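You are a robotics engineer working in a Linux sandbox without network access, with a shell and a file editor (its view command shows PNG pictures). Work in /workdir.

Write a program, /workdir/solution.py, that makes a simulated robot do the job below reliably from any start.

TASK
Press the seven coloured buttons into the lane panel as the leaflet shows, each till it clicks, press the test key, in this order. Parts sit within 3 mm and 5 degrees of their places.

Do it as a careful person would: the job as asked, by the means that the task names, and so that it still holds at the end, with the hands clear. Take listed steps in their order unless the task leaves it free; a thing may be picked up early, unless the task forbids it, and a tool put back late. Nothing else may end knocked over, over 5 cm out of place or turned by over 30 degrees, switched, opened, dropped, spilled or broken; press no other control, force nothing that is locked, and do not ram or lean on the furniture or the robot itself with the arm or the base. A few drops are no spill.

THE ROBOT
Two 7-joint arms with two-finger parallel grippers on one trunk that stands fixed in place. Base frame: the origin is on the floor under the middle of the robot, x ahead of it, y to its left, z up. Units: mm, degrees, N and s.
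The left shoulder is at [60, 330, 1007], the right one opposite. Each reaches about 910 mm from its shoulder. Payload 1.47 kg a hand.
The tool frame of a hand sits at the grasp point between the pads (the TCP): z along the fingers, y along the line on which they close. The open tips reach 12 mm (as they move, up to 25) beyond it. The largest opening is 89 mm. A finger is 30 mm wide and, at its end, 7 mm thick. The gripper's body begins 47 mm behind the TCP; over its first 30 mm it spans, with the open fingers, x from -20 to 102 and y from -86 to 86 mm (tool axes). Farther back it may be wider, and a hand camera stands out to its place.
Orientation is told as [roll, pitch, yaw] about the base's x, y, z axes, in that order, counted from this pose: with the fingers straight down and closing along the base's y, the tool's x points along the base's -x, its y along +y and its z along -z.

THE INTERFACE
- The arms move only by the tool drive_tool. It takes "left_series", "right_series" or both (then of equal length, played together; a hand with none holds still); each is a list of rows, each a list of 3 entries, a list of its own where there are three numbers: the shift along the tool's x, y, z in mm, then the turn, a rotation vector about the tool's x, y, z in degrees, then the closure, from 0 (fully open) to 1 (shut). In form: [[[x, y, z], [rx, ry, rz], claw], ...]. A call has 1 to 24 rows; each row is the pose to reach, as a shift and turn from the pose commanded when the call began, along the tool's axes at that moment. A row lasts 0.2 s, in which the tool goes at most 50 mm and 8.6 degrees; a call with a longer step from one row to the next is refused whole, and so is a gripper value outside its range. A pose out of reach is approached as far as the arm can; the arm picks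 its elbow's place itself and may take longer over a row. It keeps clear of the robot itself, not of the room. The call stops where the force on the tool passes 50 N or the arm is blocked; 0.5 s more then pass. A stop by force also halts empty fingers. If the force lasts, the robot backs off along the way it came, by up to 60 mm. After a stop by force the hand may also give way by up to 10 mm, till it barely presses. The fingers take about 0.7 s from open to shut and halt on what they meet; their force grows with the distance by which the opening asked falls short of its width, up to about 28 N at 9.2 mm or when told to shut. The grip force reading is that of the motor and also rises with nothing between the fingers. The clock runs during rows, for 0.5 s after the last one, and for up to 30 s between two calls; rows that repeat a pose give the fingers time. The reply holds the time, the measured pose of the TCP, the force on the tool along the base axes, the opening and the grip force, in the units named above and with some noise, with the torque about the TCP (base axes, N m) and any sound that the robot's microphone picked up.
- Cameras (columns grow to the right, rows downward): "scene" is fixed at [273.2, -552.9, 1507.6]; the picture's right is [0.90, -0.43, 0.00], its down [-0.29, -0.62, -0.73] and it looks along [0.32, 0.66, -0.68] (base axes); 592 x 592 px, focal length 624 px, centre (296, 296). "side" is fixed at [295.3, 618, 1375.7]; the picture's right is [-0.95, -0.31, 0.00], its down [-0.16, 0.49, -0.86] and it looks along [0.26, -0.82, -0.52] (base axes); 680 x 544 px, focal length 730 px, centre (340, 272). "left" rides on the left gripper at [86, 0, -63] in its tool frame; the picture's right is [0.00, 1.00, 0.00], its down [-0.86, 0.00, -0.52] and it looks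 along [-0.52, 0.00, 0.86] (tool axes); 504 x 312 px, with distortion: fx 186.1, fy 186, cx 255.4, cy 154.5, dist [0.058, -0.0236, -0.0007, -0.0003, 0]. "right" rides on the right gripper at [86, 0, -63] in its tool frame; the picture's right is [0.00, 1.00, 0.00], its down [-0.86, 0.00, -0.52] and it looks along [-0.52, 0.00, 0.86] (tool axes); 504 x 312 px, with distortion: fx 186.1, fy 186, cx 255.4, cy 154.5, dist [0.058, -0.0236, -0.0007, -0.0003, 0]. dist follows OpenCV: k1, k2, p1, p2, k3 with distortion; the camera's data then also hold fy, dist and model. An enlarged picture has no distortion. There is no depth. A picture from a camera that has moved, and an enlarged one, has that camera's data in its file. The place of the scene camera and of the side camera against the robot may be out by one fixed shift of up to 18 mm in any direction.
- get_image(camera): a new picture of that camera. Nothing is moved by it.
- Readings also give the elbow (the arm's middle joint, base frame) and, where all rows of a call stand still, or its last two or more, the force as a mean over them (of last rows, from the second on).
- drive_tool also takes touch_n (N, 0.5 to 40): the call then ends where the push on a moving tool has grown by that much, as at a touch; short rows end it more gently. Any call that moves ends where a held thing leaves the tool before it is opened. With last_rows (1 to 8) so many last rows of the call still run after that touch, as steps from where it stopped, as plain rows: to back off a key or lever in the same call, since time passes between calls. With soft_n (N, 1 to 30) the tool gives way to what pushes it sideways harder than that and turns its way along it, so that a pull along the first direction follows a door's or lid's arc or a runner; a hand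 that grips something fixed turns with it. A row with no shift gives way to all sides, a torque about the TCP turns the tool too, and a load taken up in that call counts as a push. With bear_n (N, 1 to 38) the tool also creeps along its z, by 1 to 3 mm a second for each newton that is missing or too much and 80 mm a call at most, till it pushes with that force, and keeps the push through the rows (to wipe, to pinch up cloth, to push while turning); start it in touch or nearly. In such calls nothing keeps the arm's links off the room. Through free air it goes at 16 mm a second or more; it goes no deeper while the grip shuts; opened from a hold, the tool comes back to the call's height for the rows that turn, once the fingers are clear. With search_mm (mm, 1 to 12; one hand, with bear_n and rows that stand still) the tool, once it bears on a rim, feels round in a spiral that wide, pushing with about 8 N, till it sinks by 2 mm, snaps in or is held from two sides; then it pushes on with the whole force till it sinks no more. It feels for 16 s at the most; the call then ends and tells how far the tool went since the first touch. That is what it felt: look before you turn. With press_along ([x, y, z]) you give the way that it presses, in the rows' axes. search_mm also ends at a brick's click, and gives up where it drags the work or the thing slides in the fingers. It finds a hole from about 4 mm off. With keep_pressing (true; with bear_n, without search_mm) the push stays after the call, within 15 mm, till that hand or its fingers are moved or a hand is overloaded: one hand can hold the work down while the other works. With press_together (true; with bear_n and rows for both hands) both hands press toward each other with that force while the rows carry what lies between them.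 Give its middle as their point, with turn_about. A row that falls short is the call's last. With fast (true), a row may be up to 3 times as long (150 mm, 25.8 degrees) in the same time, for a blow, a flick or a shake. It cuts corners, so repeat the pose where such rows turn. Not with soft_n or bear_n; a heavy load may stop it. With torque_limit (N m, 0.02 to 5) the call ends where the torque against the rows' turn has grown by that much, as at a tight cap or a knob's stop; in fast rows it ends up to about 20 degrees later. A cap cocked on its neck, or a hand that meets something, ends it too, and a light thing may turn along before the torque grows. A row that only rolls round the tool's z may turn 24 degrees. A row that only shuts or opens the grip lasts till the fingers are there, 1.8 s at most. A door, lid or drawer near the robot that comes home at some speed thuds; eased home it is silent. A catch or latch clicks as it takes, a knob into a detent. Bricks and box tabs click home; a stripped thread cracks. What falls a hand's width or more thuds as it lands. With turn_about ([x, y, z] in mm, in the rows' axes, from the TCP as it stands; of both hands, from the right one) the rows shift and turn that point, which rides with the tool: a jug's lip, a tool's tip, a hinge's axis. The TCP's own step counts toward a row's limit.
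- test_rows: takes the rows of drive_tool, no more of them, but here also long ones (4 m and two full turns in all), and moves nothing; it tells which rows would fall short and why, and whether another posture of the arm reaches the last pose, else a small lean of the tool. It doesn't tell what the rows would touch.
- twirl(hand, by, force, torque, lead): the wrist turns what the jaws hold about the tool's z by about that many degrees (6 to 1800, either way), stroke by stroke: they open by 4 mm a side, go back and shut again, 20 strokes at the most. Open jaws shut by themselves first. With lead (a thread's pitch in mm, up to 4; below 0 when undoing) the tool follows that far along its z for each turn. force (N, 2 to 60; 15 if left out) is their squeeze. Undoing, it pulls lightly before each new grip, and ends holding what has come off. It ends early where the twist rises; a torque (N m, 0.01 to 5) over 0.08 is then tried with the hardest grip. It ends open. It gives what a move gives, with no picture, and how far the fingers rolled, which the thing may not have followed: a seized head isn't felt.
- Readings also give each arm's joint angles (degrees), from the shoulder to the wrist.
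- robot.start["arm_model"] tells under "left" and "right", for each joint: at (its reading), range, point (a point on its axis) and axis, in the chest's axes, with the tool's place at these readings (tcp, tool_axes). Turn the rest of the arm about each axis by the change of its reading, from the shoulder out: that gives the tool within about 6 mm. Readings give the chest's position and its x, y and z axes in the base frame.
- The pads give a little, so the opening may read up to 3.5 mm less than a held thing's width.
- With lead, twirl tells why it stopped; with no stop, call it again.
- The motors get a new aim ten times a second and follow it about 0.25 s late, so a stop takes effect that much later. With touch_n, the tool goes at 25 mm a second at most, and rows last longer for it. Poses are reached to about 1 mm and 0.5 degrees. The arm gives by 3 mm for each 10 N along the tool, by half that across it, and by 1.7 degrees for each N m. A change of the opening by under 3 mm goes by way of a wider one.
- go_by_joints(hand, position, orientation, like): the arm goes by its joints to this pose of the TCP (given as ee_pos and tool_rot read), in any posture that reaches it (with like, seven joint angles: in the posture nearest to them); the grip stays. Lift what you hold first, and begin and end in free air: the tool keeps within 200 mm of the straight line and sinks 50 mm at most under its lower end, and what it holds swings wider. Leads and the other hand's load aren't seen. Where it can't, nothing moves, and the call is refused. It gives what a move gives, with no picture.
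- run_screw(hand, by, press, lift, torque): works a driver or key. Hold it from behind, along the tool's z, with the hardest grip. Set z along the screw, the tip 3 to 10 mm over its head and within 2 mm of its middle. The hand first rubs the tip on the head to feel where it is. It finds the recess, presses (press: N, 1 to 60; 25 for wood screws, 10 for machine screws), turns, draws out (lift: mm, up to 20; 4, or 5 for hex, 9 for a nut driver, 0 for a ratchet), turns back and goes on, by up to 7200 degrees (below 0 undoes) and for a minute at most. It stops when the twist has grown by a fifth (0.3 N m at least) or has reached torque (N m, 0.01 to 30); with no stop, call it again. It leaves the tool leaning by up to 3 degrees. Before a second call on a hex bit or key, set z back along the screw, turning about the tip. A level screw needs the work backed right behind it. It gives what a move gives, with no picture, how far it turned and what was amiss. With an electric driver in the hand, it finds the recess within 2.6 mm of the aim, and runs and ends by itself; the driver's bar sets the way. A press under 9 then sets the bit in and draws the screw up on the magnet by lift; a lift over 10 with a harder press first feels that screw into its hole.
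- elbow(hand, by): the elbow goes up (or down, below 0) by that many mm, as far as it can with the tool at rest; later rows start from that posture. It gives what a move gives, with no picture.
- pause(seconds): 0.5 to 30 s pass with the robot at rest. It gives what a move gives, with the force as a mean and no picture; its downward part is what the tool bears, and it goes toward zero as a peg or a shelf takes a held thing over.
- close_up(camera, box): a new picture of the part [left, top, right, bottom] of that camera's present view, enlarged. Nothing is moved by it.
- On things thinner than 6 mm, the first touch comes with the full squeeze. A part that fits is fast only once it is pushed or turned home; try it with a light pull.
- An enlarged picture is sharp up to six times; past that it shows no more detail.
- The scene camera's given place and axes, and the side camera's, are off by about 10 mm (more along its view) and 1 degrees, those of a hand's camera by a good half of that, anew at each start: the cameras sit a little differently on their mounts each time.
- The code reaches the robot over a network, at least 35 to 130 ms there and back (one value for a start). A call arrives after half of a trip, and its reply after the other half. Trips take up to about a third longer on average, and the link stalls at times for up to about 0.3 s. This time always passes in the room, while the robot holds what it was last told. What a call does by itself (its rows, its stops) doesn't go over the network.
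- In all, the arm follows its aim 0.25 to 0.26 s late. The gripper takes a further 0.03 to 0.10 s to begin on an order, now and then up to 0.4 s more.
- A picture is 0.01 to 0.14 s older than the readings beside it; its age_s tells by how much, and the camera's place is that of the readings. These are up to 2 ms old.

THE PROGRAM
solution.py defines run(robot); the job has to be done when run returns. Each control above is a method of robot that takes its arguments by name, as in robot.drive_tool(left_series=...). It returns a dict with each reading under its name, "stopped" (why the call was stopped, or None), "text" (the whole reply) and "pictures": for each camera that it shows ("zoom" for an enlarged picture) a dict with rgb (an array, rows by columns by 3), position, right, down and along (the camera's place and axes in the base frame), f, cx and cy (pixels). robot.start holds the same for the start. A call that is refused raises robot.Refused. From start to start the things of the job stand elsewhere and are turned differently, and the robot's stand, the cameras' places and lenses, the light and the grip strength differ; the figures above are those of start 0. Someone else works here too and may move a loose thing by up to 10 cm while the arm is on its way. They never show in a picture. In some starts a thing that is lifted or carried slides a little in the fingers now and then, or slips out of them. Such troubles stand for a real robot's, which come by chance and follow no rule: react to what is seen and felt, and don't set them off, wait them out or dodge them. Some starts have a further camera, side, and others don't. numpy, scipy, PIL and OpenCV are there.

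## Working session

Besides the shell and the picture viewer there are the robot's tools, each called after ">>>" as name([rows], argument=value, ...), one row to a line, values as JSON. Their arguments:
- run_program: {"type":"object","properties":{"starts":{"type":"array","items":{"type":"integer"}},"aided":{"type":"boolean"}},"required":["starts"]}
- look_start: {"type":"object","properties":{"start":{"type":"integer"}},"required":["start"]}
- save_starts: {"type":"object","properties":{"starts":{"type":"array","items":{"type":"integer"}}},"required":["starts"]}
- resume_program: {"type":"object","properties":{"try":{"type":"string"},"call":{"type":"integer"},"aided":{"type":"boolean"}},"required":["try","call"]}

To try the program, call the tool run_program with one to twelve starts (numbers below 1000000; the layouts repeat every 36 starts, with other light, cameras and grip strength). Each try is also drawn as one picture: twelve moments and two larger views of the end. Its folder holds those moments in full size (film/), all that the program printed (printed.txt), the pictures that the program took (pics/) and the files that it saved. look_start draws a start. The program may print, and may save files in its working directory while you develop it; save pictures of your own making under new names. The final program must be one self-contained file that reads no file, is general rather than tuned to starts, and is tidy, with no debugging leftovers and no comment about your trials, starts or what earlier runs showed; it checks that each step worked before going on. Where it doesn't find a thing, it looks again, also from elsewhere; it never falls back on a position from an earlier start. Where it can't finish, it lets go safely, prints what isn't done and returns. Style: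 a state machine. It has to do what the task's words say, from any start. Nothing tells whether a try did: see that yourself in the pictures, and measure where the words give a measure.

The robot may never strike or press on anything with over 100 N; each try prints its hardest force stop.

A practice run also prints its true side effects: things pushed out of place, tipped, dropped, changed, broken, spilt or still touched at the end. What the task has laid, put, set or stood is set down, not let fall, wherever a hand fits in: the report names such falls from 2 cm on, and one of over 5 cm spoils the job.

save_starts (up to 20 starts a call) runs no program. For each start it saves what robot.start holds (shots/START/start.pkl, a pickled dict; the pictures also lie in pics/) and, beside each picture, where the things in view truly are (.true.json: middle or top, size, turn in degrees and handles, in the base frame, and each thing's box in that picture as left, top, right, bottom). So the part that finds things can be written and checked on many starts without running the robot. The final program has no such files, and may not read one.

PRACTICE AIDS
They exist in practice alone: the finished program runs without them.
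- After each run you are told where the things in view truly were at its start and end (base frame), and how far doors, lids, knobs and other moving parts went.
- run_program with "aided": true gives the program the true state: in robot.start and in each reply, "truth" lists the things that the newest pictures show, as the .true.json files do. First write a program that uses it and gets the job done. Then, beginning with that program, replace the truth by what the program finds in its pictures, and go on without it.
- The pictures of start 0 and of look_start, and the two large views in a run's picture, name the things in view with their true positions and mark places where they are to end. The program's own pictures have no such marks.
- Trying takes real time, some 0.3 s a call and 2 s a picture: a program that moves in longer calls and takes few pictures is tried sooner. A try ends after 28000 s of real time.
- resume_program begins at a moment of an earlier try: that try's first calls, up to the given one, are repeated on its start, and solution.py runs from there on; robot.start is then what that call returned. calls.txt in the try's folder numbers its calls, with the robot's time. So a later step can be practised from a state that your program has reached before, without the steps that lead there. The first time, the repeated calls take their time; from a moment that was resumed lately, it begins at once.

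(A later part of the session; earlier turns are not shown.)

```bash
cd /workdir/mine && cat c_things.py
```

```text
# ---------------------------------------------------------------- panel, holder and leaflet

def find_panel(view, planes, half):
    """The panel's pose from its seven dark rings, sought on the given planes, or None."""
    score, pose = match(view, planes, half, ~spotted(pattern_grid(120, 57), HOLES, RING))
    if score > .72:
        return fit([view], circles(HOLES, RING), pose, np.array([20, 20, 20, 3, 3, 3]), (4, 3, 2, 1, 1))
    return None


def calibrate(views, poses):
    """The camera's true seat on its mount and the panel's pose, from views that show the panel at the given poses."""
    found = [view.edges(circles(HOLES, RING), pose, 1) for view, pose in zip(views, poses)]

    def solution(change):
        return nudge(change[:6] * [6, 6, 6, 1, 1, 1]), poses[0] @ nudge(change[6:] * [30, 30, 30, 5, 5, 5])

    def misses(change):
        mount, panel = solution(change)
        return np.concatenate([view.misses(edges, panel, view.nominal @ mount) for view, edges in zip(views, found)] + [change])

    result = least_squares(misses, least_squares(misses, np.zeros(12)).x, loss="cauchy", f_scale=.5)
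    if np.percentile(np.abs(result.fun), 80) > 1:
        raise Setback("the views of the panel do not agree")
    return solution(result.x)


def find_holder(views, site):
    """The pose of the dark block's middle, or None."""
    grid = pattern_grid(120, 72)
    pattern = (np.abs(grid) > HOLDER[:2]).any(2) - .7 * spotted(grid, POCKETS, 9)

    def search(view, middle, yaws, half):
        return *match(view, [middle @ spin(0, 0, yaw) for yaw in yaws], half, pattern), view

    top = site @ shift(-50, -230, 2 * HOLDER[2])
    score, pose, view = max((search(view, top, range(-90, 90, 10), (260, 260)) for view in views), key=lambda found: found[0])
    if score < .6:
        return None
    pose = search(view, pose, range(-6, 7, 2), (140, 90))[1]
    return fit([view], circles(POCKETS, 9), pose, np.array([5, 5, 0, 0, 0, 2]), (7, 4, 2)) @ shift(0, 0, -HOLDER[2])


def find_board(views, board):
    """The pose of the leaflet's board, among the planes board(away, yaw): where the views' print coincides."""
    def pairs(place, width):
        greys = [view.flatten(board(*place), (BOARD[0], width), 4)[0].mean(2) for view in views]
        prints = [np.tanh((blur(grey, .7) - blur(grey, 1.6)) / .03) for grey in greys]
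        return np.array([a * b for a, b in itertools.combinations(prints, 2)])

    def discord(place):
        return -np.nansum(pairs(place, 240))

    rough = min(itertools.product(range(80, 300, 8), range(-20, 21, 5)), key=discord)
    options = {"xatol": .3, "fatol": 10, "initial_simplex": np.add(rough, [(0, 0), (4, 0), (0, 2)])}
    place = minimize(discord, rough, method="Nelder-Mead", options=options).x
    products = pairs(place, 480)[:, :, 10:]
    printed = np.nansum(products - .5 * np.abs(products) - .02, axis=(0, 2))
    middle = np.convolve(printed, np.ones(BOARD[1] // 2 - 2), "same").argmax()
    return board(*place) @ shift(0, 4 * middle - 480, 0)


# ---------------------------------------------------------------- buttons

def table_colour(logs):
    """The log colour of the bright, grey part of a picture."""
    pixels = logs[np.isfinite(logs[..., 0])]
    colourful = np.ptp(pixels, axis=1)
    grey = pixels[colourful <= max(.15, np.percentile(colourful, 20))]
    return np.median(grey[grey.mean(1) >= np.median(grey.mean(1))], axis=0)


def likeness(tints):
    """For log colours relative to the table's, how like each cap they are (0 to 1, along the last axis)."""
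    off = tints[..., None, :] - np.log(list(TINTS.values()))
    shade = off @ SHADE
    hue = ((off - shade[..., None] * SHADE) ** 2).sum(-1)
    return np.nan_to_num(np.exp(-(hue / .13 ** 2 + (shade / [.2 if name == "white" else .4 for name in COLOURS]) ** 2) / 2))


class Spot(NamedTuple):
    """A place on the table where a button seems to be."""
    strength: float
    place: np.ndarray
    colour: str


def spots(view, site):
    """The patches on the table that have a cap's size and colour and stand out from what is round them."""
    flat, to_base = view.flatten(site @ shift(10, -140, 22), (330, 440), 2.5)
    tints = flat - table_colour(flat)
    bare = (np.ptp(tints, axis=2) < .12) & (tints.mean(2) > -.35)
    light = blur(np.where(bare, tints.mean(2), 0), 10) / (blur(bare, 10) + .01)
    maps = np.float32(likeness(tints - light[..., None]))
    offsets = np.moveaxis(np.indices((19, 19)) - 9, 0, 2) * 2.5

    def mean_near(offset, radius):
        disc = np.linalg.norm(offsets - offset, axis=2) < radius
        return cv2.filter2D(maps, -1, disc / disc.sum())

    beside = np.sort([mean_near(offset, 4) for offset in circle(19, 8)[0][:, :2]], axis=0)
    strength = mean_near(0, 11) - beside[-2]
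    peaks = np.argwhere((strength == cv2.dilate(strength, np.ones((11, 11)))) & (strength > .1))
    return [Spot(strength[row, column, kind], apply(to_base, [column, row, 0]), COLOURS[kind]) for row, column, kind in peaks]


def merged(found):
    """One spot for all of a colour at a place, the strongest first."""
    found, result = sorted(found, key=lambda spot: -spot.strength), []
    while found:
        same = [spot.colour == found[0].colour and np.linalg.norm(spot.place - found[0].place) < 18 for spot in found]
        strengths, places, _ = zip(*itertools.compress(found, same))
        result.append(Spot(strengths[0] + sum(strengths[1:2]) / 2, np.average(places, 0, strengths), found[0].colour))
        found = [spot for spot, taken in zip(found, same) if not taken]
    return sorted(result, key=lambda spot: -spot.strength)


def button_outline(eye):
    """The silhouette of a button and the edges of its ring, as seen from an eye in its own frame."""
    ring, round_ring = circle(1, 48)
    radii, heights = PROFILE.T
    outward, upward = np.diff(heights), -np.diff(radii)
    lever = outward * radii[1:] - upward * (eye[2] - heights[1:])
    facing = outward[:, None] * (ring @ eye) > lever[:, None]
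    shown = (facing[1:] != facing[:-1]) | (facing[1:] & (np.abs(heights[1:-1, None] - 1.5) < 2))
    points = [(ring * radii[1:-1, None, None] + UP * heights[1:-1, None, None])[shown]]
    tangents = [round_ring[shown.nonzero()[1]]]
    for band, side in itertools.product(np.flatnonzero(np.abs(lever) < outward * math.hypot(*eye[:2])), (1, -1)):
        azimuth = math.atan2(eye[1], eye[0]) + side * math.acos(lever[band] / outward[band] / math.hypot(*eye[:2]))
        a, b = PROFILE[band:band + 2] @ [[math.cos(azimuth), math.sin(azimuth), 0], UP]
        count = round(np.linalg.norm(b - a) / 1.4)
        points.append(a + np.outer(np.linspace(0, 1, 2 * count + 1)[1::2], b - a))
        tangents.append(np.tile(unit(b - a), (count, 1)))
    points, tangents = np.vstack(points), np.vstack(tangents)
    rays = points[:, None] + np.geomspace(.5, 36, 20)[:, None] * (eye - points)[:, None] / np.linalg.norm(eye)
    hidden = (np.hypot(rays[..., 0], rays[..., 1]) < np.interp(rays[..., 2], heights, radii, 0, 0) - .4).any(1)
    return points[~hidden], tangents[~hidden]


def head_outline(eye):
    """The same for a button whose stem is in a hole."""
    points, tangents = button_outline(eye)
    return points[points[:, 2] > 1], tangents[points[:, 2] > 1]


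class Closeup:
    """A view prepared for weighing poses of a button near a place."""

    def __init__(self, view, place):
        self.view, self.scale = view, view.scale(place)
        logs = np.log(view.image)
        self.tints = logs - table_colour(logs[::4, ::4])
        smooth = blur(logs, max(.8, .22 * self.scale))
        slopes = (cv2.Sobel(smooth, -1, 1, 0) + 1j * cv2.Sobel(smooth, -1, 0, 1)) * self.scale / 8
        self.sharp = np.float32(np.dstack([(slopes ** 2).real.sum(2), (slopes ** 2).imag.sum(2), (np.abs(slopes) ** 2).sum(2)]))
        self.soft = blur(self.sharp, .6 * self.scale)

    def support(self, field, pose, shifts=np.zeros((1, 2)), outline=button_outline):
        """For each shift in the picture and each point of the outline, how well an edge runs along it (-1 to 1)."""
        _, pixels, normals = self.view.contour(outline, pose)
        cosine, sine, power = np.moveaxis(sample(field, pixels + shifts[:, None]), 2, 0)
        right, down = np.float32(normals.T)
        return np.nan_to_num((cosine * (right ** 2 - down ** 2) + sine * 2 * right * down) / (power + .035 ** 2))

    def cap(self, pose, image, shifts=np.zeros((1, 2))):
        """For each shift, the image at points on the side of the cap that is in view."""
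        ring = circle(1, 24)[0]
        points = np.vstack([ring * radius + UP * height for radius, height in ((11.6, 5), (11.6, 9), (11.6, 13), (9, 16), (5, 17))])
        normals = np.vstack([ring, ring, ring, ring * .45 + UP * .9, ring * .2 + UP])
        shown = normals @ unit(within(pose, self.view.eye)) > .25
        return sample(image, self.view.project(apply(pose, points)) + shifts[:, None])[:, shown]

    def guesses(self, poses, colour, reach=14):
        """Each pose moved, at its height, to where it suits the picture best, with its merit."""
        ticks = np.arange(-reach, reach + .1, 1.4) * self.scale
        shifts = np.array(list(itertools.product(ticks, ticks)))
        coloured = np.float32(likeness(self.tints)[..., [COLOURS.index(colour)] * 3])
        for pose in poses:
            merit = (self.support(self.soft, pose, shifts) - .3).sum(1)
            merit += .4 * np.nansum(self.cap(pose, coloured, shifts)[..., 0] - .3, axis=1)
            pixel = self.view.project(pose[:3, 3]) + shifts[merit.argmax()]
            ray = self.view.camera[:3, :3] @ np.linalg.solve(self.view.lens, [*pixel, 1])
            yield merit.max(), frame(pose[:3, :3], self.view.eye + ray * (pose[2, 3] - self.view.eye[2]) / ray[2])


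class Sighting(NamedTuple):
    """A button's pose, the share of its outline that the worst view bears out, and its colour if that shows."""
    merit: float
    pose: np.ndarray
    support: float
    colour: str | None


def judge(closeups, pose, outline=button_outline):
    supports = [closeup.support(closeup.sharp, pose, outline=outline)[0] for closeup in closeups]
    likes = likeness(np.vstack([closeup.cap(pose, closeup.tints)[0] for closeup in closeups])).sum(0)
    count = sum(closeup.cap(pose, closeup.tints).shape[1] for closeup in closeups)
    merit = sum((support - .3).sum() for support in supports) + .4 * (likes.max() - .3 * count)
    return Sighting(merit, pose, min(map(np.mean, supports)), COLOURS[likes.argmax()] if likes.max() > 2 + .08 * count else None)


def recognise(views, place, colour, table, heights):
    """The button near a place that suits the views best, however it rests on the table or at heights above it."""
    closeups = [Closeup(view, place) for view in views]
    plumb = [resting(tilt, 0, place, table + height) for tilt in (0, 180) for height in heights]
    leaning = [resting(tilt, azimuth, place, table + height)
               for tilt in (90, 125, 153) for azimuth in range(0, 360, 15) for height in heights[::2]]
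    sightings = []
    for closeup in closeups:
        guesses = sorted(closeup.guesses(leaning, colour), key=lambda guess: -guess[0])[:4]
        for _, guess in [*closeup.guesses(plumb, colour), *guesses]:
            sightings.append(judge(closeups, fit(views, button_outline, guess, np.array([4, 4, 4, 6, 6, 0]), (3, 2, 1.2, .7, .5))))
    best = max(sightings, key=lambda sighting: sighting.merit)
    for tilt in (0, 90):
        flat = resting(tilt, heading(best.pose[:3, 2]), apply(best.pose, 9 * UP), table)
        if angle(flat[:3, 2], best.pose[:3, 2]) < 9 and distance(flat, best.pose) < 4:
            leeway = np.array([.3, 4, 4, 6, 0, 0] if tilt else [4, 4, .3, 0, 0, 0])
            flat = judge(closeups, fit(views, button_outline, flat, leeway, (2, 1.2, .7, .5)))
            best = flat if flat.merit > .88 * best.merit else best
    return best
```

```bash
cd /workdir/mine && cat d_motion.py
```

```text
# ---------------------------------------------------------------- arms

class Hand:
    """One arm with its gripper and camera."""

    def __init__(self, robot, side):
        self.robot, self.side = robot, side
        self.way = 1 if side == "right" else -1
        self.shoulder = np.add(robot.start["chest position"], robot.start["arm_model"][side]["point"][0])
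        self.home = frame(attitude(0, -15, self.way * 120), [320, -self.way * 470, 1070])
        self.asked_gap = WORK_GAP
        self.mount, self.panel = np.eye(4), None
        self.read(robot.start)
        self.wide = View(robot.start["pictures"][side])
        self.eye = np.linalg.inv(self.pose) @ self.wide.camera

    def read(self, reply):
        axes = Rotation.from_euler("xyz", reply[self.side + "_tool_rot"], degrees=True).as_matrix()
        self.pose = frame(axes @ DOWN, reply[self.side + "_ee_pos"])
        self.gap = reply[self.side + "_finger_gap"]
        self.last_joint = reply[self.side + "_joint angles"][-1]
        self.stopped = reply["stopped"]
        self.heard = str(reply.get("heard", ""))

    def look(self, target=None, half=0):
        """A picture of all that the camera sees, or an enlarged one of `half` mm round a target."""
        size = np.array(self.wide.image.shape[1::-1])
        box = np.r_[0, 0, size]
        if target is not None:
            self.wide.camera = self.pose @ self.eye @ self.mount
            reach = np.minimum(half * self.wide.scale(target) / size[1], .5) * size
            middle = np.clip(self.wide.project(target), reach, size - reach)
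            box = np.r_[middle - reach, middle + reach]
        reply = self.robot.close_up(camera=self.side, box=[round(edge) for edge in box])
        return View(reply["pictures"]["zoom"], self.mount)

    def viewpoint(self, target, direction, away, roll):
        """The tool pose from which the camera sees a target along a direction, clear of the fingers."""
        axes = attitude(*swing(-UP, direction)[:2], self.way * roll) @ turn([0, 12, 0])
        return frame(axes, target - away * unit(direction) - axes @ (self.eye @ self.mount)[:3, 3])

    def flange(self, pose):
        return pose[:3, 3] - 247 * pose[:3, 2] - self.shoulder

    def easiest_roll(self, pose):
        return self.way * 180 - heading(self.flange(pose))

    def coordinates(self, pose):
        """Position, lean and roll of a pose, the roll counted as the last joint's range has it."""
        lean = swing(-UP, pose[:3, 2])
        roll = heading((turn(lean) @ DOWN).T @ pose[:3, 0])
        middle = self.easiest_roll(pose) + (self.way * self.last_joint / 2 if pose is self.pose else 0)
        return np.r_[pose[:3, 3], lean[:2], middle + (roll - middle + 180) % 360 - 180]

    def slack(self, pose):
        """How far the arm is from being stretched at a pose; below 0 it is out of reach."""
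        flange = self.flange(pose)
        along = flange @ pose[:3, 2]
        return 635 - math.hypot(along, math.sqrt(flange @ flange - along ** 2) - 76)

    def strain(self, pose):
        """How awkward a pose is for the arm; infinite where it cannot be taken."""
        if pose[2, 2] > -.3 or self.slack(pose) < 0:
            return np.inf
        twist = abs(self.coordinates(pose)[5] - self.easiest_roll(pose))
        return np.inf if twist > 165 else (twist / 60) ** 2 + max(0, 40 - self.slack(pose)) / 10

    def forearm(self, pose):
        """Balls (centre and radius) that cover the wrist and the lower forearm."""
        flange, axis = self.flange(pose), pose[:3, 2]
        outward = unit(flange * [1, 1, 0]) + UP * .5
        wrist = flange - 76 * unit(outward - outward @ axis * axis)
        span = np.linalg.norm(wrist)
        bend = math.acos(min(1, (span ** 2 + 351 ** 2 - 298 ** 2) / (2 * span * 351)))
        to_elbow = math.sin(bend) * unit(UP * span ** 2 - wrist * wrist[2]) - math.cos(bend) * wrist / span
        return np.c_[self.shoulder + wrist + np.outer((0, 100, 200), to_elbow), (85, 70, 65)]

    def between(self, start, goal, step, turn_step=8):
        """Poses along the way from start to goal."""
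        a, b = self.coordinates(start), self.coordinates(goal)
        turning = np.linalg.norm((b - a)[3:5]) + abs(b[5] - a[5])
        count = max(1, math.ceil(distance(start, goal) / step), math.ceil(turning / turn_step))
        return [frame(attitude(*c[3:]), c[:3]) for c in np.linspace(a, b, count + 1)[1:]]

    def rows(self, poses):
        steps = [np.linalg.inv(self.pose) @ pose for pose in poses]
        closure = 1 - self.asked_gap / FULL_GAP
        return {self.side + "_series": [[s[:3, 3].tolist(), turn_vector(s[:3, :3]).tolist(), closure] for s in steps]}

    def can_go(self, *poses):
        way = [pose for leg in itertools.pairwise([self.pose, *poses]) for pose in self.between(*leg, 1000, 70)]
        try:
            return "fall short" not in self.robot.test_rows(**self.rows(way))["text"]
        except self.robot.Refused:
            return False

    def drive(self, poses, **options):
        """Run rows through closely spaced poses; tells whether they ran to their end."""
        heard = ""
        for first in range(0, len(poses), 22):
            part = poses[first:first + 22]
            self.read(self.robot.drive_tool(**self.rows(part + part[-1:] * 2), **options))
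            heard = self.heard = heard + self.heard
            if self.stopped:
                break
        return not self.stopped

    def go(self, *poses, step=36):
        """Move through free air by way of the poses."""
        way = [pose for a, b in itertools.pairwise([self.pose, *poses]) for pose in self.between(a, b, step) + [b]]
        if not self.drive(way[:-1]) or distance(self.pose, poses[-1]) > 12:
            raise Setback(f"the {self.side} hand did not get through ({self.stopped})")

    def settle(self, pose):
        """Move a short way, and correct what is left of the error."""
        for _ in range(3):
            self.go(pose, step=15)
            if distance(self.pose, pose) < .4:
                break

    def feel(self, pose, force, step):
        """Move slowly towards a pose; tells whether something was touched."""
        return not self.drive(self.between(self.pose, pose, step), touch_n=force)

    def set_gap(self, gap):
        self.asked_gap = gap
        self.drive([self.pose] * 2)

    def wait(self, seconds):
        self.read(self.robot.pause(seconds=seconds))


def hand_points(gap):
    """Points on the hand's surface (tool frame), each with the distance that it should keep."""
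    half = gap / 2
    parts = [((-37, 37), (-50, 50), (-160, -85), 19, 6), ((-26, 26), (-51, 51), (-85, -45), 15, 5),
             ((-56, -30), (-18, 18), (-120, -76), 15, 5), ((72, 110), (-18, 18), (-102, -58), 15, 5),
             ((35, 72), (-6, 6), (-125, -88), 15, 6), ((-42, 42), (-42, 42), (-280, -160), 30, 8)]
    for side in (1, -1):
        parts += [((-15, 15), (side * half, side * (half + 7)), (-17, TIP), 7.5, 0),
                  ((-8, 8), (side * (half + 7), side * (half + 13)), (-25, 17), 9, 0),
                  ((-14, 14), (side * half, side * (half + 20)), (-45, -17), 10, 1),
                  ((-7, 7), (side * (half + 20), side * (half + 50)), (-70, -32), 15, 2)]
    clouds = []
    for *spans, spacing, margin in parts:
        ticks = [np.linspace(a, b, math.ceil(abs(b - a) / spacing) + 1) for a, b in spans]
        grid = np.array(list(itertools.product(*ticks)))
        skin = grid[((grid == grid.min(0)) | (grid == grid.max(0))).any(1)]
        clouds.append(np.c_[skin, np.full(len(skin), margin)])
    return np.vstack(clouds)


EMPTY_HAND = hand_points(WORK_GAP)


def loaded_hand(grip):
    """The same for a hand that carries a button."""
    return np.vstack([EMPTY_HAND, np.c_[apply(grip, np.outer((-10, 0, 9), UP)), (13, 15, 17)]])


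# ---------------------------------------------------------------- planning

class World:
    """The table and what stands on it, as rounded boxes: (pose, half sizes, rounding)."""

    def __init__(self, panel):
        self.panel = panel
        self.table = panel[2, 3] - PANEL_HEIGHT
        self.site = frame(turn([0, 0, heading(-panel[:3, 2])]), [*panel[:2, 3], self.table])
        self.solids = {"face": (panel @ shift(0, 7, -6), (134, 82, 6), 0),
                       "case": (panel @ shift(0, 7, -22), (130, 78, 12), 0),
                       "stand": (self.site @ shift(38, 0, 40), (40, 118, 40), 0),
                       "foot": (self.site @ shift(20, 0, 2), (62, 125, 2), 0),
                       "lugs": (self.site @ shift(35, 0, 3), (12, 148, 3), 0),
                       "key": (panel @ shift(*KEY) @ shift(0, 0, -5), (12, 12, 5), 0),
                       "board": (self.board(90, 0), (BOARD[0], 500, BOARD[2]), 0)}
        self.loose = []

    def board(self, away, yaw):
        """The middle of a leaflet board whose foot stands so far behind the panel."""
        return self.site @ shift(away, -80, 0) @ spin(0, 0, yaw) @ spin(0, -BOARD_LEAN, 0) @ shift(BOARD[0], 0, 0)

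    def clearance(self, balls, loose=True):
        """The least distance between the balls (centre and radius) and the things on the table."""
        least = np.inf
        buttons = [(shift(*place[:2], self.table + 20), (0, 0, 6), 14) for place in self.loose if loose]
        for pose, half, rounding in [*self.solids.values(), *buttons]:
            out = np.abs(within(pose, balls[:, :3])) - half
            outside = np.maximum(out, 0)
            gaps = np.sqrt(np.einsum("ij,ij->i", outside, outside)) - balls[:, 3]
            least = min(least, gaps.min() - rounding if outside.any(1).all() else -1)
        return least

    def sees(self, eye, place):
        """Whether the view from an eye to a place passes the fixed things."""
        ray = place + np.outer(np.arange(25, 300, 4), unit(eye - place))
        return self.clearance(np.c_[ray, np.full(len(ray), 3)], loose=False) > 0

    def room(self, hand, poses, points=EMPTY_HAND):
        """What the arm has to spare at the worst of the poses. The table's height is sure, so it counts more."""
        balls = np.vstack([np.c_[apply(pose, points[:, :3]), points[:, 3]] for pose in poses] + list(map(hand.forearm, poses)))
        height = balls[:, 2] - balls[:, 3] - self.table
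        return min(4 * height.min(), self.clearance(balls[height < 290], True)) if 0 < height.min() < 290 else height.min()

    def routes(self, hand, start, goal, points=EMPTY_HAND):
        """Lists of poses that lead clear of everything from start to goal, the low and short ones first."""
        def raised(pose, height):
            return shift(0, 0, max(0, self.table + height - pose[2, 3])) @ pose

        def in_front(pose, height):
            x, y, z = within(self.site, pose[:3, 3])
            return frame(pose[:3, :3], apply(self.site, [min(x, -140), y, max(z, height)]))

        needed = min(10, max(self.room(hand, [goal], points), 2) - 1, self.room(hand, [start], points) - 1)
        options = [[]]
        for height in (100, 170, 240, 310):
            a, b, before_a, before_b = raised(start, height), raised(goal, height), in_front(start, height), in_front(goal, height)
            options += [[a], [b], [before_a], [before_b], [a, b], [a, before_b], [before_a, b], [before_a, before_b],
                        [a, before_a, before_b], [before_a, before_b, b]]
        for vias in options:
            legs = (hand.between(*leg, 14, 6) for leg in itertools.pairwise([start, *vias, goal]))
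            if all(min(map(hand.slack, way)) > -5 and all(self.room(hand, way[k:k + 6], points) >= needed for k in range(0, len(way), 6))
                   for way in legs):
                yield [*vias, goal]


def grip(lean, across, depth, height=9):
    """A button's pose in the tool frame: its cap leant towards the camera, a point of its axis between the pads."""
    return shift(across, 0, depth) @ spin(0, 180 - lean, 0) @ shift(0, 0, -height)


# Grips with their costs. Those that seat a button keep the pads above its ring; the last ones hold the stem.
SEATING_GRIPS = [(0, grip(0, 0, 19.5))] + [(cost, grip(side * lean, -side * across, 21))
                                           for cost, lean, across in ((5, 12, 7), (9, 24, 9)) for side in (1, -1)]
TURNING_GRIPS = ([(abs(lean) / 12 + abs(across) / 3, grip(side * lean, across, 19))
                  for lean in (0, 12, 24, 36, 48, 60, 66, 78, 90, 102, 114, 126) for side in (1, -1)[:1 + bool(lean)] for across in (0, 7, -7)]
                 + [(10 + lean / 12, grip(side * (180 - lean), side * min(8, lean / 2), 20, -10))
                    for lean in (0, 12, 24, 36) for side in (1, -1)[:1 + bool(lean)]])


class Plan(NamedTuple):
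    """One carry: the tool's poses when it takes and puts the button, and how many carries are to follow."""
    cost: float
    hand: Hand
    grip: np.ndarray
    take: np.ndarray
    put: np.ndarray
    follow: int


class Planner:
    """Finds carries that bring a button into its hole, if need be by way of laying it down and standing it up."""

    def __init__(self, world, hands, hole):
        self.world, self.hands, self.hole = world, hands, hole
        self.leads_on, self.puts = functools.cache(self.leads_on), functools.cache(self.puts)
        grid = [apply(world.site, [x, y, 0]) for x in (-120, -155, -190) for y in range(-150, 151, 50)]
        free = [(world.clearance(np.r_[place + 20 * UP, 0][None]), place) for place in grid]
        free.sort(key=lambda entry: np.linalg.norm(within(world.site, entry[1]) + [140, 0, 0]) / 6 - min(entry[0], 70))
        self.places = [place for room, place in free if room > 35]

    def holds(self, hand, grip, button):
        """Tool poses, with their costs, in which a hand can come to and leave a button that is at a pose."""
        button = frame(turn([0, 0, heading(button[:3, 2])]) @ turn([0, angle(button[:3, 2], UP), 0]), button[:3, 3])
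        found = []
        for tool in button @ SPINS @ np.linalg.inv(grip):
            hover = tool @ shift(0, 0, -HOVER)
            if (strain := hand.strain(tool)) < np.inf and hand.slack(hover) > 0:
                room = self.world.room(hand, [tool])
                if room > 1.5 and (room := min(room, self.world.room(hand, [tool @ shift(0, 0, -HOVER / 2), hover]))) > 1.5:
                    found.append((strain - min(room, 12), tool))
        return sorted(found, key=lambda entry: entry[0])

    def leads_on(self, place, azimuth, follow):
        button = resting(90 * (follow - 1), azimuth, self.places[place], self.world.table)
        return any(True for _ in self.carries(button, follow - 1))

    def puts(self, hand, number, follow):
        """Tool poses, with their costs, that put a button in its hole, stand it up or lay it down."""
        grip = (TURNING_GRIPS if follow else SEATING_GRIPS)[number][1]
        if not follow:
            return self.holds(hand, grip, hand.panel @ shift(*self.hole))
        stances = [(0, 0)] if follow == 1 else itertools.product((90, 105, 120), range(0, 360, 45))
        found = []
        for (tilt, azimuth), place in itertools.product(stances, range(len(self.places))[:12 // follow ** 2]):
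            holds = self.holds(hand, grip, resting(tilt, azimuth, self.places[place], self.world.table))
            if holds and self.leads_on(place, azimuth, follow):
                found += [(cost + place / 2 + tilt / 10, tool) for cost, tool in holds[:4]]
                if len(found) >= 6:
                    break
        return sorted(found, key=lambda entry: entry[0])

    def carries(self, button, follow):
        for hand, (number, (cost, grip)) in itertools.product(self.hands, enumerate(TURNING_GRIPS if follow else SEATING_GRIPS)):
            for take_cost, take in self.holds(hand, grip, button)[:6]:
                for put_cost, put in self.puts(hand, number, follow)[:6]:
                    rolling = abs(hand.coordinates(take)[5] - hand.coordinates(put)[5])
                    yield Plan(cost + take_cost + put_cost + rolling / 60, hand, grip, take, put, follow)


SPINS = np.array([spin(0, 0, degrees) for degrees in range(0, 360, 15)])
```

```bash
cd /workdir/mine && cat lib.py dv.py; ls old; ls ../runs | tail -30; cat ../solution.py | head -150
```

```text
from dv import *
import time,json
exec(''.join(open('/workdir/mine/'+f).read() for f in('a_head.py','b_vision.py','c_things.py','d_motion.py')))
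np.set_printoptions(precision=2,suppress=True,linewidth=200)
FACE=turn([0,-55,0])@turn([0,0,-90])
def undist(p):
    if 'dist' not in p: return p
    K=np.array([[p['f'],0,p['cx']-.5],[0,p['fy'],p['cy']-.5],[0,0,1]])
    return dict(p,rgb=cv2.undistort(p['rgb'],K,np.array(p['dist'])))
def draw(v,outline,pose,col=(255,255,0),im=None):
    im=np.nan_to_num(v.image-12).astype(np.uint8).copy() if im is None else im
    for u in v.contour(outline,pose)[1]:
        if np.abs(u).max()<3000: cv2.circle(im,tuple(np.round(u*16).astype(int).tolist()),12,col,-1,cv2.LINE_AA,4)
    return im
import pickle,glob,sys,numpy as np,cv2
def load(s):
    f=sorted(glob.glob(f'/workdir/runs/*_start{s}/data.pkl'))[-1] if '/' not in str(s) else s
    return pickle.load(open(f,'rb'))
def mont(ims,cols,out='/workdir/mine/m.png',w=None,labels=None):
    res=[]
    for i,im in enumerate(ims):
        im=np.ascontiguousarray(im)
        if im.ndim==2: im=np.dstack([im]*3)
        im=im.astype(np.uint8)
        if w: im=cv2.resize(im,(w,int(im.shape[0]*w/im.shape[1])),interpolation=cv2.INTER_AREA if w<im.shape[1] else cv2.INTER_CUBIC)
        else: im=im.copy()
        if labels: cv2.putText(im,str(labels[i]),(3,12),cv2.FONT_HERSHEY_SIMPLEX,.42,(255,0,255),1,cv2.LINE_AA)
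        res.append(im)
    W=max(i.shape[1] for i in res);H=max(i.shape[0] for i in res)
    rows=(len(res)+cols-1)//cols
    M=np.zeros((H*rows,W*cols,3),np.uint8)
    for k,i in enumerate(res): M[k//cols*H:k//cols*H+i.shape[0],k%cols*W:k%cols*W+i.shape[1]]=i
    cv2.imwrite(out,M[...,::-1])
STARTS=[36,39,44,47,58,41,50,31415,15,500011,29,13,20]
base.py
collect.py
p0_head.py
p1_motion.py
p2_vision.py
p3_things.py
t1.py
t2.py
t3.py
t_board.py
t_but.py
t_cal.py
t_cal2.py
t_col.py
t_mounts.py
t_panel.py
t_prof.py
t_prof2.py
t_rec.py
t_spot.py
002_start1
004_start0
005_start0
006_start0
007_start22
008_start22
010_start36
011_start13
011_start15
011_start20
011_start29
011_start31415
011_start39
011_start41
011_start44
011_start47
011_start50
011_start500011
011_start58
import itertools
import math

import cv2
import numpy as np
from scipy.optimize import least_squares, minimize
from scipy.spatial.transform import Rotation

LEAFLET = ("red", "white", "green", "yellow", "blue", "black", "orange")
HOLES = np.array([(x, y, 0.0) for y in (30, -30) for x in (-90, -30, 30, 90)][:7])
KEY = np.array([90.0, -30.0, 9.0])
PANEL_HEIGHT = 93.3
TIP = 25.0
FULL_GAP = 89.0
WORK_GAP = 40.0
LENS = np.array([86.0, 0.0, -63.0])
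UP = np.array([0.0, 0.0, 1.0])
DOWN = np.diag([-1.0, 1.0, -1.0])


def unit(v):
    return np.asarray(v, float) / np.linalg.norm(v)


def turn(vector):
    return Rotation.from_rotvec(vector, degrees=True).as_matrix()


def turn_vector(matrix):
    return Rotation.from_matrix(matrix).as_rotvec(degrees=True)


def frame(axes=np.eye(3), origin=(0, 0, 0)):
    pose = np.eye(4)
    pose[:3, :3], pose[:3, 3] = axes, origin
    return pose


def shift(*offset):
    return frame(origin=offset)


def apply(pose, points):
    return np.asarray(points) @ pose[:3, :3].T + pose[:3, 3]


def angle(a, b):
    return math.degrees(math.acos(np.clip(unit(a) @ unit(b), -1, 1)))


def swing(a, b):
    """The rotation vector of the shortest turn from direction a to direction b."""
    normal = np.cross(a, b)
    return angle(a, b) * (unit(normal) if np.linalg.norm(normal) > 1e-9 else np.array([1.0, 0, 0]))


def attitude(lean_x, lean_y, roll):
    """Tool axes: fingers down, rolled about themselves, then leant about the base's x and y."""
    return turn([lean_x, lean_y, 0]) @ DOWN @ turn([0, 0, roll])


class Hand:
    """One arm, with its latest readings."""

    def __init__(self, robot, side):
        self.robot, self.side = robot, side
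        self.way = 1 if side == "right" else -1
        self.shoulder = np.add(robot.start["chest position"], robot.start["arm_model"][side]["point"][0])
        self.asked_gap = FULL_GAP
        self.mount = None
        self.read(robot.start)
        self.aim = self.pose

    def read(self, reply):
        axes = Rotation.from_euler("xyz", reply[self.side + "_tool_rot"], degrees=True).as_matrix()
        self.pose = frame(axes @ DOWN, reply[self.side + "_ee_pos"])
        self.gap = reply[self.side + "_finger_gap"]
        self.force = np.array(reply[self.side + "_force"])
        self.stopped = reply["stopped"]
        self.heard = str(reply.get("heard", ""))

    def coordinates(self, pose):
        """Position, lean and roll of a pose, the roll counted within the wrist's range."""
        lean = swing(-UP, pose[:3, 2])
        rolled = (turn(lean) @ DOWN).T @ pose[:3, :3]
        roll = math.degrees(math.atan2(rolled[1, 0], rolled[0, 0]))
        return np.r_[pose[:3, 3], lean[:2], self.way * ((self.way * roll + 30) % 360 - 30)]

    def slack(self, pose):
        """How far the arm is from being stretched at a pose; below 0 it is out of reach."""
        to_wrist = pose[:3, 3] - 247 * pose[:3, 2] - self.shoulder
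        along = to_wrist @ pose[:3, 2]
        across = np.linalg.norm(to_wrist - along * pose[:3, 2])
        return 635 - math.hypot(along, across - 76)

    def suits(self, pose):
        place = self.coordinates(pose)
        return self.slack(pose) > 0 and -5 <= self.way * place[5] <= 310 - np.linalg.norm(place[3:5])

    def between(self, poses, step, turn_step):
        """Poses along the way from the first of the poses through the others."""
        way = []
        for a, b in itertools.pairwise(map(self.coordinates, poses)):
            turning = np.linalg.norm((b - a)[3:5]) + abs(b[5] - a[5])
            count = max(1, math.ceil(np.linalg.norm((b - a)[:3]) / step), math.ceil(turning / turn_step))
            way += [frame(attitude(*c[3:]), c[:3]) for c in np.linspace(a, b, count + 1)[1:]]
        return way

    def rows(self, poses):
        steps = [np.linalg.inv(self.aim) @ pose for pose in poses]
        closure = 1 - self.asked_gap / FULL_GAP
        return {self.side + "_series": [[s[:3, 3].tolist(), turn_vector(s[:3, :3]).tolist(), closure] for s in steps]}

    def can_go(self, *poses):
        way = self.between([self.aim, *poses], 1000, 70)
        return "fall short" not in self.robot.test_rows(**self.rows(way[:24]))["text"]

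    def go(self, *poses, step=40, **options):
        """Drive through the poses; tells whether nothing stopped the arm."""
        way = self.between([self.aim, *poses], step, 8)
        for first in range(0, len(way), 20):
            part = way[first:first + 20]
            self.read(self.robot.drive_tool(**self.rows(part + part[-1:] * 2), **options))
            self.aim = self.pose if self.stopped else part[-1]
            if self.stopped:
                return False
        return True

    def set_gap(self, gap):
        self.asked_gap = gap
        self.go(self.aim)

    def rest(self):
        self.read(self.robot.pause(seconds=0.5))


def hand_points(gap):
    """Points on the hand's surface (tool frame), with the distance that each should keep."""
    half = gap / 2
    parts = [((-37, 37), (-50, 50), (-160, -85), 18, 6), ((-26, 26), (-51, 51), (-85, -45), 13, 5),
             ((-56, -30), (-18, 18), (-120, -76), 13, 6), ((72, 110), (-18, 18), (-102, -58), 13, 6),
             ((35, 72), (-6, 6), (-125, -88), 13, 6), ((-42, 42), (-42, 42), (-230, -160), 28, 8),
             ((-75, 75), (-75, 75), (-300, -235), 38, 8)]
    for side in (1, -1):
        parts += [((-15, 15), (side * half, side * (half + 7)), (-17, TIP), 7, 0),
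                  ((-8, 8), (side * (half + 7), side * (half + 13)), (-25, 17), 8, 0),
                  ((-14, 14), (side * half, side * (half + 20)), (-45, -17), 10, 1),
                  ((-7, 7), (side * (half + 20), side * (half + 50)), (-70, -32), 14, 2)]
    clouds = []
    for *spans, spacing, margin in parts:
```

```bash
cd /workdir/mine && cat old/collect.py; ls ../runs/011_start39; head -30 ../runs/011_start39/calls.txt
```

```text
import pickle, time
LOG=open('log.txt','w')
def log(*a): print(*a,file=LOG,flush=True)
def run(robot):
    np.set_printoptions(precision=1,suppress=True,linewidth=200)
    TR={}; DATA=[]
    def upd(r):
        seen=[]
        for t in r.get('truth',[]):
            o=TR.get(t['name']); TR[t['name']]=t; seen.append(t['name'])
            if o and ('lane' in t['name'] or 'holder' in t['name']) and t['name']!=held[0] and np.linalg.norm(np.subtract(o['centre'],t['centre']))>2: log('  MOVED',t['name'],o['centre'],t['centre'],t['tilt'],'hand',cur[0].pose[:3,3] if cur[0] else None)
        return seen
    held=[None]; cur=[None]
    upd(robot.start)
    def pic(h,tag,box=None):
        r=robot.close_up(camera=h.side,box=[int(v) for v in box]) if box is not None else robot.get_image(camera=h.side)
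        seen=upd(r); p=list(r['pictures'].values())[0]
        DATA.append(dict(tag=tag,side=h.side,pic=p,pose=h.pose.copy(),gap=h.gap,truth=dict(TR),seen=seen))
    def pix(h,P):
        c=robot.start['pictures'][h.side]; q=apply(np.linalg.inv(h.pose),P)-LENS
        z=q@[-.517,0,.856]; return np.array([c['cx']+c['f']*q[1]/z,c['cy']+c['f']*(q@[-.856,0,-.517])/z]),c['f']/z
    def around(h,tag,P,half):
        u,s=pix(h,P); w=half*s
        pic(h,tag,[max(0,u[0]-w*1.6),max(0,u[1]-w),min(504,u[0]+w*1.6),min(312,u[1]+w)])
    key=np.array(TR['test key']['centre'])
    s,c=np.sin(np.radians(55)),np.cos(np.radians(55))
    A=np.c_[[0,-1,0],[c,0,s],[-s,0,c]]
    panel=frame(A,key+A@[-90,30,-4]); W=World(panel)
    hands={k:Hand(robot,k) for k in ('left','right')}
    def park(h): return frame(attitude(0,-15,h.way*30),[330,-h.way*470,1120])
    def sync():
        for col in LEAFLET:
            t=TR.get(col+' lane button')
            if t and held[0]!=t['name']: W.buttons[col]=frame(turn([0,-55,0]) if t['tilt']==55 else np.eye(3),t['centre'])
        if 'button holder' in TR:
            t=TR['button holder']; W.solids['holder']=(frame(turn([0,0,t['yaw']]),t['centre']),(52,100,12),0)
        if 'leaflet' in TR:
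            t=TR['leaflet']; W.solids['leaflet']=(frame(turn([0,0,t['yaw']+90]),t['centre'])@shift(-30,0,0)@frame(turn([0,-63,0])),(150,212,3),0)
    def travel(h,goal,pts,skip=()):
        rt=W.route(h,h.aim,goal,pts,skip)
        if rt is None: log('  NO ROUTE',h.coordinates(h.pose),h.coordinates(goal)); return False
        if not h.can_go(*rt): log('  CANNOT',h.coordinates(h.pose),h.coordinates(goal),len(rt),h.slack(goal)); return False
        ok=h.go(*rt)
        if not ok: log('  STOP',h.stopped,h.heard)
        e=np.linalg.inv(goal)@h.pose
        if np.linalg.norm(e[:3,3])>1.8: log('  err',e[:3,3],turn_vector(e[:3,:3]))
        return ok
    def use(h):
        if cur[0] is not h and cur[0] is not None: travel(cur[0],park(cur[0]),hand_points(40))
        cur[0]=h
    try:
        for h in hands.values():
            h.asked_gap=0; h.go(frame(attitude(0,-15,0),h.aim[:3,3])); pic(h,'search')
        for h in hands.values():
            if h.side==('left' if key[1]<90 else 'right'): h.go(park(h))
        main=hands['right' if key[1]<90 else 'left']; h=main; use(h); P0=hand_points(0); P40=hand_points(40)
        sync()
        for lx,ly,roll in [(0,-22,10),(-h.way*-15,-42,95),(0,-60,180)]:
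            T=viewpoint(attitude(lx,ly,h.way*roll),panel[:3,3],230)
            if travel(h,T,P0): around(h,'cal',panel[:3,3],125 if roll==95 else 85)
        for x,y in [(-90,10),(-25,-170),(-25,-320)]:
            best=None
            for roll in (90,):
                T=viewpoint(attitude(0,0,h.way*roll)@turn([0,16,0]),apply(W.site,[x,y,0]),340)
                if travel(h,T,P0): pic(h,'survey',[100,0,410,192]); pic(h,'wide')
        log({k:(v['centre'],v.get('yaw'),v.get('tilt'),v.get('size'),v.get('foot_top_z')) for k,v in TR.items() if k=='leaflet'},key)
        for i,col in enumerate(LEAFLET):
            sync(); name=col+' lane button'; t=TR[name]; B=frame(origin=t['centre'])
            hole=panel@shift(*HOLES[i]); opts=[]
            for h in hands.values():
                ins=[hole@shift(0,0,30)@frame(DOWN@turn([0,0,r])) for r in range(0,360,15)]
                ins=[T for T in ins if h.suits(T)]
                if not ins: continue
                for yaw in range(0,360,15):
                    T=B@shift(0,0,29)@frame(DOWN@turn([0,0,yaw]))
                    if h.suits(T) and h.suits(shift(0,0,60)@T):
                        rm=W.room([T,T@shift(0,0,-30),T@shift(0,0,-60)],P40,skip=(col,))
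                        if rm>2 or (t['tilt']>10 and W.room([T@shift(0,0,-45)],P40,skip=(col,))>2): opts.append((abs(h.way*h.coordinates(T)[5]-160)/30-min(rm,15)+8*(h is not cur[0]),h,T,ins))
            if not opts: log(col,'no plan',t['centre']); continue
            _,h,T,ins=min(opts,key=lambda o:o[0]); use(h); h.asked_gap=40
            V=viewpoint(T[:3,:3],B[:3,3],175,0)
            if not travel(h,V,P40): continue
            around(h,'top '+col,B[:3,3],50)
            if not travel(h,T@shift(0,0,-45),P40): continue
            around(h,'pre '+col,B[:3,3],45)
            if TR[name]['tilt']>10: continue
            if np.linalg.norm(np.subtract(TR[name]['centre'],t['centre']))>2: log(col,'moved; skipped'); continue
            if not h.go(T,step=15,touch_n=4): log('  touch on descent',h.stopped)
            held[0]=name
            h.set_gap(0); G=np.linalg.inv(h.pose)@B; G[1,3]=0; g0=h.gap
            ok=h.go(shift(0,0,60)@h.aim,step=20)
            pts=np.vstack([hand_points(24),button_points(G)])
            ins=[I for I in ins if W.room([I@shift(0,0,-5)],hand_points(40),skip=(col,))>2]
            I=min(ins,key=lambda I:abs(h.coordinates(I)[5]-h.coordinates(T)[5])*.3+abs(h.way*h.coordinates(I)[5]-170))
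            seat=frame(I[:3,:3]@G[:3,:3],hole[:3,3]+hole[:3,2])@np.linalg.inv(G)
            if not ok: log('  lift stop',h.stopped,h.heard)
            ok=ok and travel(h,seat@shift(0,0,-50),pts,skip=(col,))
            pic(h,'held '+col,[205,135,305,215])
            rel=apply(np.linalg.inv(h.pose),TR[name]['centre'])
            log(col,h.side,'gap',g0,h.gap,robot.pause(seconds=.5)[h.side+'_grip_force'],'G',G[:3,3],'true',rel,TR[name]['tilt'],'roll',h.coordinates(T)[5].round(),h.coordinates(I)[5].round(),h.heard)
            if not ok or h.gap<10:
                held[0]=None; h.set_gap(40); pic(h,'lost '+col); log('  lost',TR[name]); continue
            h.go(seat@shift(0,0,-24)); e1=(np.linalg.inv(seat)@h.pose)[:3,3]
            r=h.go(seat@shift(0,0,8),step=4,touch_n=16)
            d=(np.linalg.inv(seat)@h.pose)[:3,3]; log('   push',e1,d,h.heard,h.force)
            if d[2]<-10:
                h.go(h.aim@shift(0,0,-2))
                r=robot.drive_tool(**h.rows([h.aim]*2),bear_n=15,search_mm=6); h.read(r); h.aim=h.pose
                log('   search',(np.linalg.inv(seat)@h.pose)[:3,3],h.heard,h.stopped)
            h.set_gap(40); h.go(h.aim@shift(0,0,-45))
            around(h,'seated '+col,hole[:3,3],45); held[0]=None
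            log('   end',apply(np.linalg.inv(hole),TR[name]['centre']),TR[name]['tilt'])
        sync(); h=cur[0]; h.asked_gap=0
        K=panel@shift(*KEY)@shift(0,0,24.5)@frame(DOWN@turn([0,0,270]))
        K=min([K@frame(turn([0,0,r])) for r in range(0,360,15)],key=lambda T:abs(h.way*h.coordinates(T)[5]-180))
        if travel(h,K@shift(0,0,-25),P40):
            around(h,'key0',apply(panel,KEY),45)
            h.go(K@shift(0,0,-4))
            for z in (4.5,):
                h.go(K@shift(0,0,z)); h.rest() if 0 else None
                log('key',(np.linalg.inv(K)@h.pose)[:3,3],round(h.force@panel[:3,2],1),h.heard)
                if h.force@panel[:3,2]>10: break
            h.go(K@shift(0,0,-25)); log('back',h.heard)
            around(h,'key2',apply(panel,KEY),45)
    finally:
        pickle.dump(DATA,open('data.pkl','wb'))
calls.txt
data.pkl
film
film.png
log.txt
pics
printed.txt
solution.py
1 1.4 s drive_tool
2 1.4 s get_image
3 2.8 s drive_tool
4 2.9 s get_image
5 5.6 s drive_tool
6 5.7 s test_rows
7 8.1 s drive_tool
8 8.1 s close_up
9 8.2 s test_rows
10 12.0 s drive_tool
11 12.0 s close_up
12 12.1 s test_rows
13 15.9 s drive_tool
14 15.9 s close_up
15 16.1 s test_rows
16 21.3 s drive_tool
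17 21.4 s close_up
18 21.4 s get_image
19 21.5 s test_rows
20 23.5 s drive_tool
21 23.5 s close_up
22 23.6 s get_image
23 23.7 s test_rows
24 25.4 s drive_tool
25 25.5 s close_up
26 25.6 s get_image
27 26.0 s test_rows
28 29.9 s drive_tool
29 30.1 s test_rows
30 34.9 s drive_tool
```

View /workdir/start0/pics/000_scene.png

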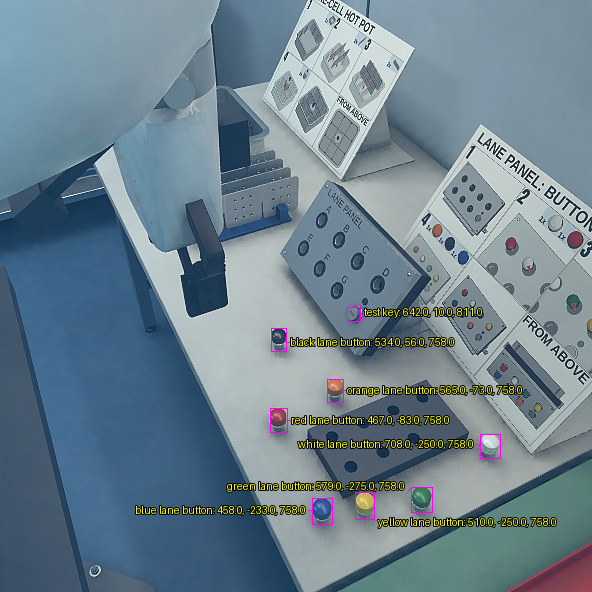

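```bash
cd /workdir && cat shots/3/pics/000_scene.true.json | head -c 3500; cat mine/old/t_panel.py mine/old/t_cal2.py mine/old/t_board.py
```

```text
{"time_s": 0.0, "things": [{"name": "red lane button", "centre": [663.0, -189.0, 752.0], "size": [24.0, 24.0, 36.0], "yaw": -138.0, "tilt": 90, "foot_top_z": [738.0, 766.0], "box": [454, 477, 481, 503]}, {"name": "white lane button", "centre": [441.0, 73.0, 758.0], "size": [24.0, 24.0, 36.0], "yaw": -32.0, "tilt": 0, "foot_top_z": [740.0, 776.0], "box": [310, 343, 323, 363]}, {"name": "green lane button", "centre": [494.0, 105.0, 758.0], "size": [24.0, 24.0, 36.0], "yaw": -43.0, "tilt": 0, "foot_top_z": [740.0, 776.0], "box": [339, 332, 353, 351]}, {"name": "yellow lane button", "centre": [366.0, 61.0, 758.0], "size": [24.0, 24.0, 36.0], "yaw": 80.0, "tilt": 0, "foot_top_z": [740.0, 776.0], "box": [268, 346, 282, 366]}, {"name": "blue lane button", "centre": [431.0, -178.0, 758.0], "size": [24.0, 24.0, 36.0], "yaw": 147.0, "tilt": 0, "foot_top_z": [740.0, 776.0], "box": [298, 460, 315, 484]}, {"name": "black lane button", "centre": [623.0, -9.0, 758.0], "size": [24.0, 24.0, 36.0], "yaw": -129.0, "tilt": 0, "foot_top_z": [740.0, 776.0], "box": [416, 380, 432, 401]}, {"name": "orange lane button", "centre": [367.0, -139.0, 758.0], "size": [24.0, 24.0, 36.0], "yaw": 115.0, "tilt": 0, "foot_top_z": [740.0, 776.0], "box": [257, 437, 273, 460]}, {"name": "test key", "centre": [542.0, 110.0, 811.0], "handles": [[538.0, 110.0, 814.0]], "moves": "slides", "axis": [0.82, 0.0, -0.57], "now": -0.0, "shut_open": [0.0, 3.0], "box": [368, 313, 379, 326]}, {"name": "button holder", "centre": [496.0, -70.0, 752.0], "size": [104.0, 200.0, 24.0], "yaw": -90.0, "tilt": 0, "foot_top_z": [740.0, 764.0], "box": [285, 387, 416, 453]}]}from dv import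 *
import time
src=open('p0_head.py').read()+"\nfrom scipy.ndimage import gaussian_filter1d\nRING=14.3\nFAINT=.012\nPROFILE=np.array([(0,-18),(6.5,-18),(8,-16),(8,-.01),(12,0),(12,3),(11.6,3.01),(11.6,14.5),(8.5,16.3),(4.4,17.5),(0,18)])\n"+'''
BOARD=(148,210,3); BOARD_LEAN=63; HOLDER=(100,52,12)
TINTS=dict(red=(.97,.46,.55),white=(1.25,1.25,1.25),green=(.43,.72,.6),yellow=(1.18,1.03,.56),blue=(.41,.61,.95),black=(.39,.46,.55),orange=(1.16,.71,.56))
SHADE=unit([1.1,1,.85])
'''+open('p2_vision.py').read()+open('p3_things.py').read()
exec(src)
np.set_printoptions(precision=2,suppress=True,linewidth=200)
def undist(p):
    if 'dist' not in p: return p
    K=np.array([[p['f'],0,p['cx']-.5],[0,p['fy'],p['cy']-.5],[0,0,1]])
    return dict(p,rgb=cv2.undistort(p['rgb'],K,np.array(p['dist'])))
FACE=np.c_[[0,-1,0],[np.cos(np.radians(55)),0,np.sin(np.radians(55))],[-np.sin(np.radians(55)),0,np.cos(np.radians(55))]]
def tpanel(D):
    key=np.array(D[-1]['truth']['test key']['centre']); return frame(FACE,key+FACE@[-90,30,-4])
if __name__=='__main__':
  for s in STARTS:
    D=load(s); P=tpanel(D)
    for d in D[:2]:
        v=View(undist(d['pic'])); t=time.time()
        planes=[frame(turn([0,0,yaw])@FACE,[600,v.camera[1,3],830])@shift(0,0,z) for yaw in (0,) for z in range(-180,181,12)]
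        l,p=find_panel(v,planes,(450,250))
        print(s,d['side'],round(l,2),p[:3,3]-P[:3,3],v.camera[:3,3]-P[:3,3],round(time.time()-t,2))
from t_panel import *
import t_panel
for s in STARTS:
    D=load(s); P=tpanel(D); side=D[2]['side']; vs=[View(d['pic']) for d in D if d['tag']=='cal']+[View(d['pic']) for d in D if d['tag']=='survey'][:1]+[View(undist(d['pic'])) for d in D if d['tag']=='wide'][:2]
    if len(vs)<4: continue
    t_panel.RING=14.4
    ps=[]
    for v in vs:
        l,p=find_panel(v,[P@shift(0,0,z) for z in range(-24,25,6)],(150,80))
        ps.append(fit([v],panel_outline,p,np.array([20,20,20,2,2,2.]),(4,3,2,1,1)))
    F=[v.edges(panel_outline,p,1) for v,p in zip(vs,ps)]
    for free in ((),(13,14,15)):
        def res(x):
            out=[]
            for v,(pt,px,n,w) in zip(vs,F):
                c=HOLES[np.linalg.norm(pt[:,None]-HOLES,axis=2).argmin(1)]
                q=c+(pt-c)*(1+x[12]/14.4)
                u=v.project(apply(P@nudge(x[6:12]),q),v.nominal@nudge(x[:6]))
                cc=v.lens[:2,2]
                u=(u-cc)*(1+x[13]/100)+cc+x[14:16]
                out.append(((u-px)*n).sum(1)*w)
            return np.concatenate(out+[[x[k]*(.01 if k in free else 100) for k in (13,14,15)],x[:12]*.01])
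        r=least_squares(res,np.zeros(16)); r=least_squares(res,r.x,loss='cauchy',f_scale=.3)
        print(s,'mount',r.x[:6],'panel',r.x[6:12],'r,f,c',r.x[12:],np.median(np.abs(r.fun)).round(3))
from t_but import *
def site_of(P):
    right=unit(P[:3,0]*[1,1,0]); return frame(np.c_[np.cross(UP,right),-right,UP],[*P[:2,3],P[2,3]-93.3])
if __name__=='__main__':
  ims=[]
  for s,(side,m,P) in M.items():
    D=load(s); vs=[View(undist(d['pic']),m) for d in D if d['tag']=='wide']; site=site_of(P); t=time.time()
    pl,al,pr=find_leaflet(vs,site); T=D[-1]['truth']['leaflet']
    c=apply(np.linalg.inv(pl),T['centre'])
    print(s,'truth centre in plane',c,'yaw',round(math.degrees(math.atan2(-pl[0,1],pl[1,1]))-90,1),T['yaw'],T['size'],round(time.time()-t,1))
    fl=[np.nan_to_num(np.exp(v.flatten(pl,(148,400),4)[0])) for v in vs]
    im=np.hstack([fl[0],fl[1],fl[2],np.dstack([np.clip(128+al*100,0,255)]*3)]).astype(np.uint8).copy()
    for e in(-210,210): y=int((400+c[1]+e)/4); cv2.line(im,(0,y),(400,y),(255,0,0),1)
    ims.append(im)
    t=time.time(); l,h=find_holder(vs,site); T=D[8]['truth']['button holder']
    print('    holder',round(l,2),h[:3,3]-T['centre'],round(math.degrees(math.atan2(h[1,0],h[0,0]))),T['yaw'],T['size'],round(time.time()-t,1))
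  mont(ims,4,w=400)
```

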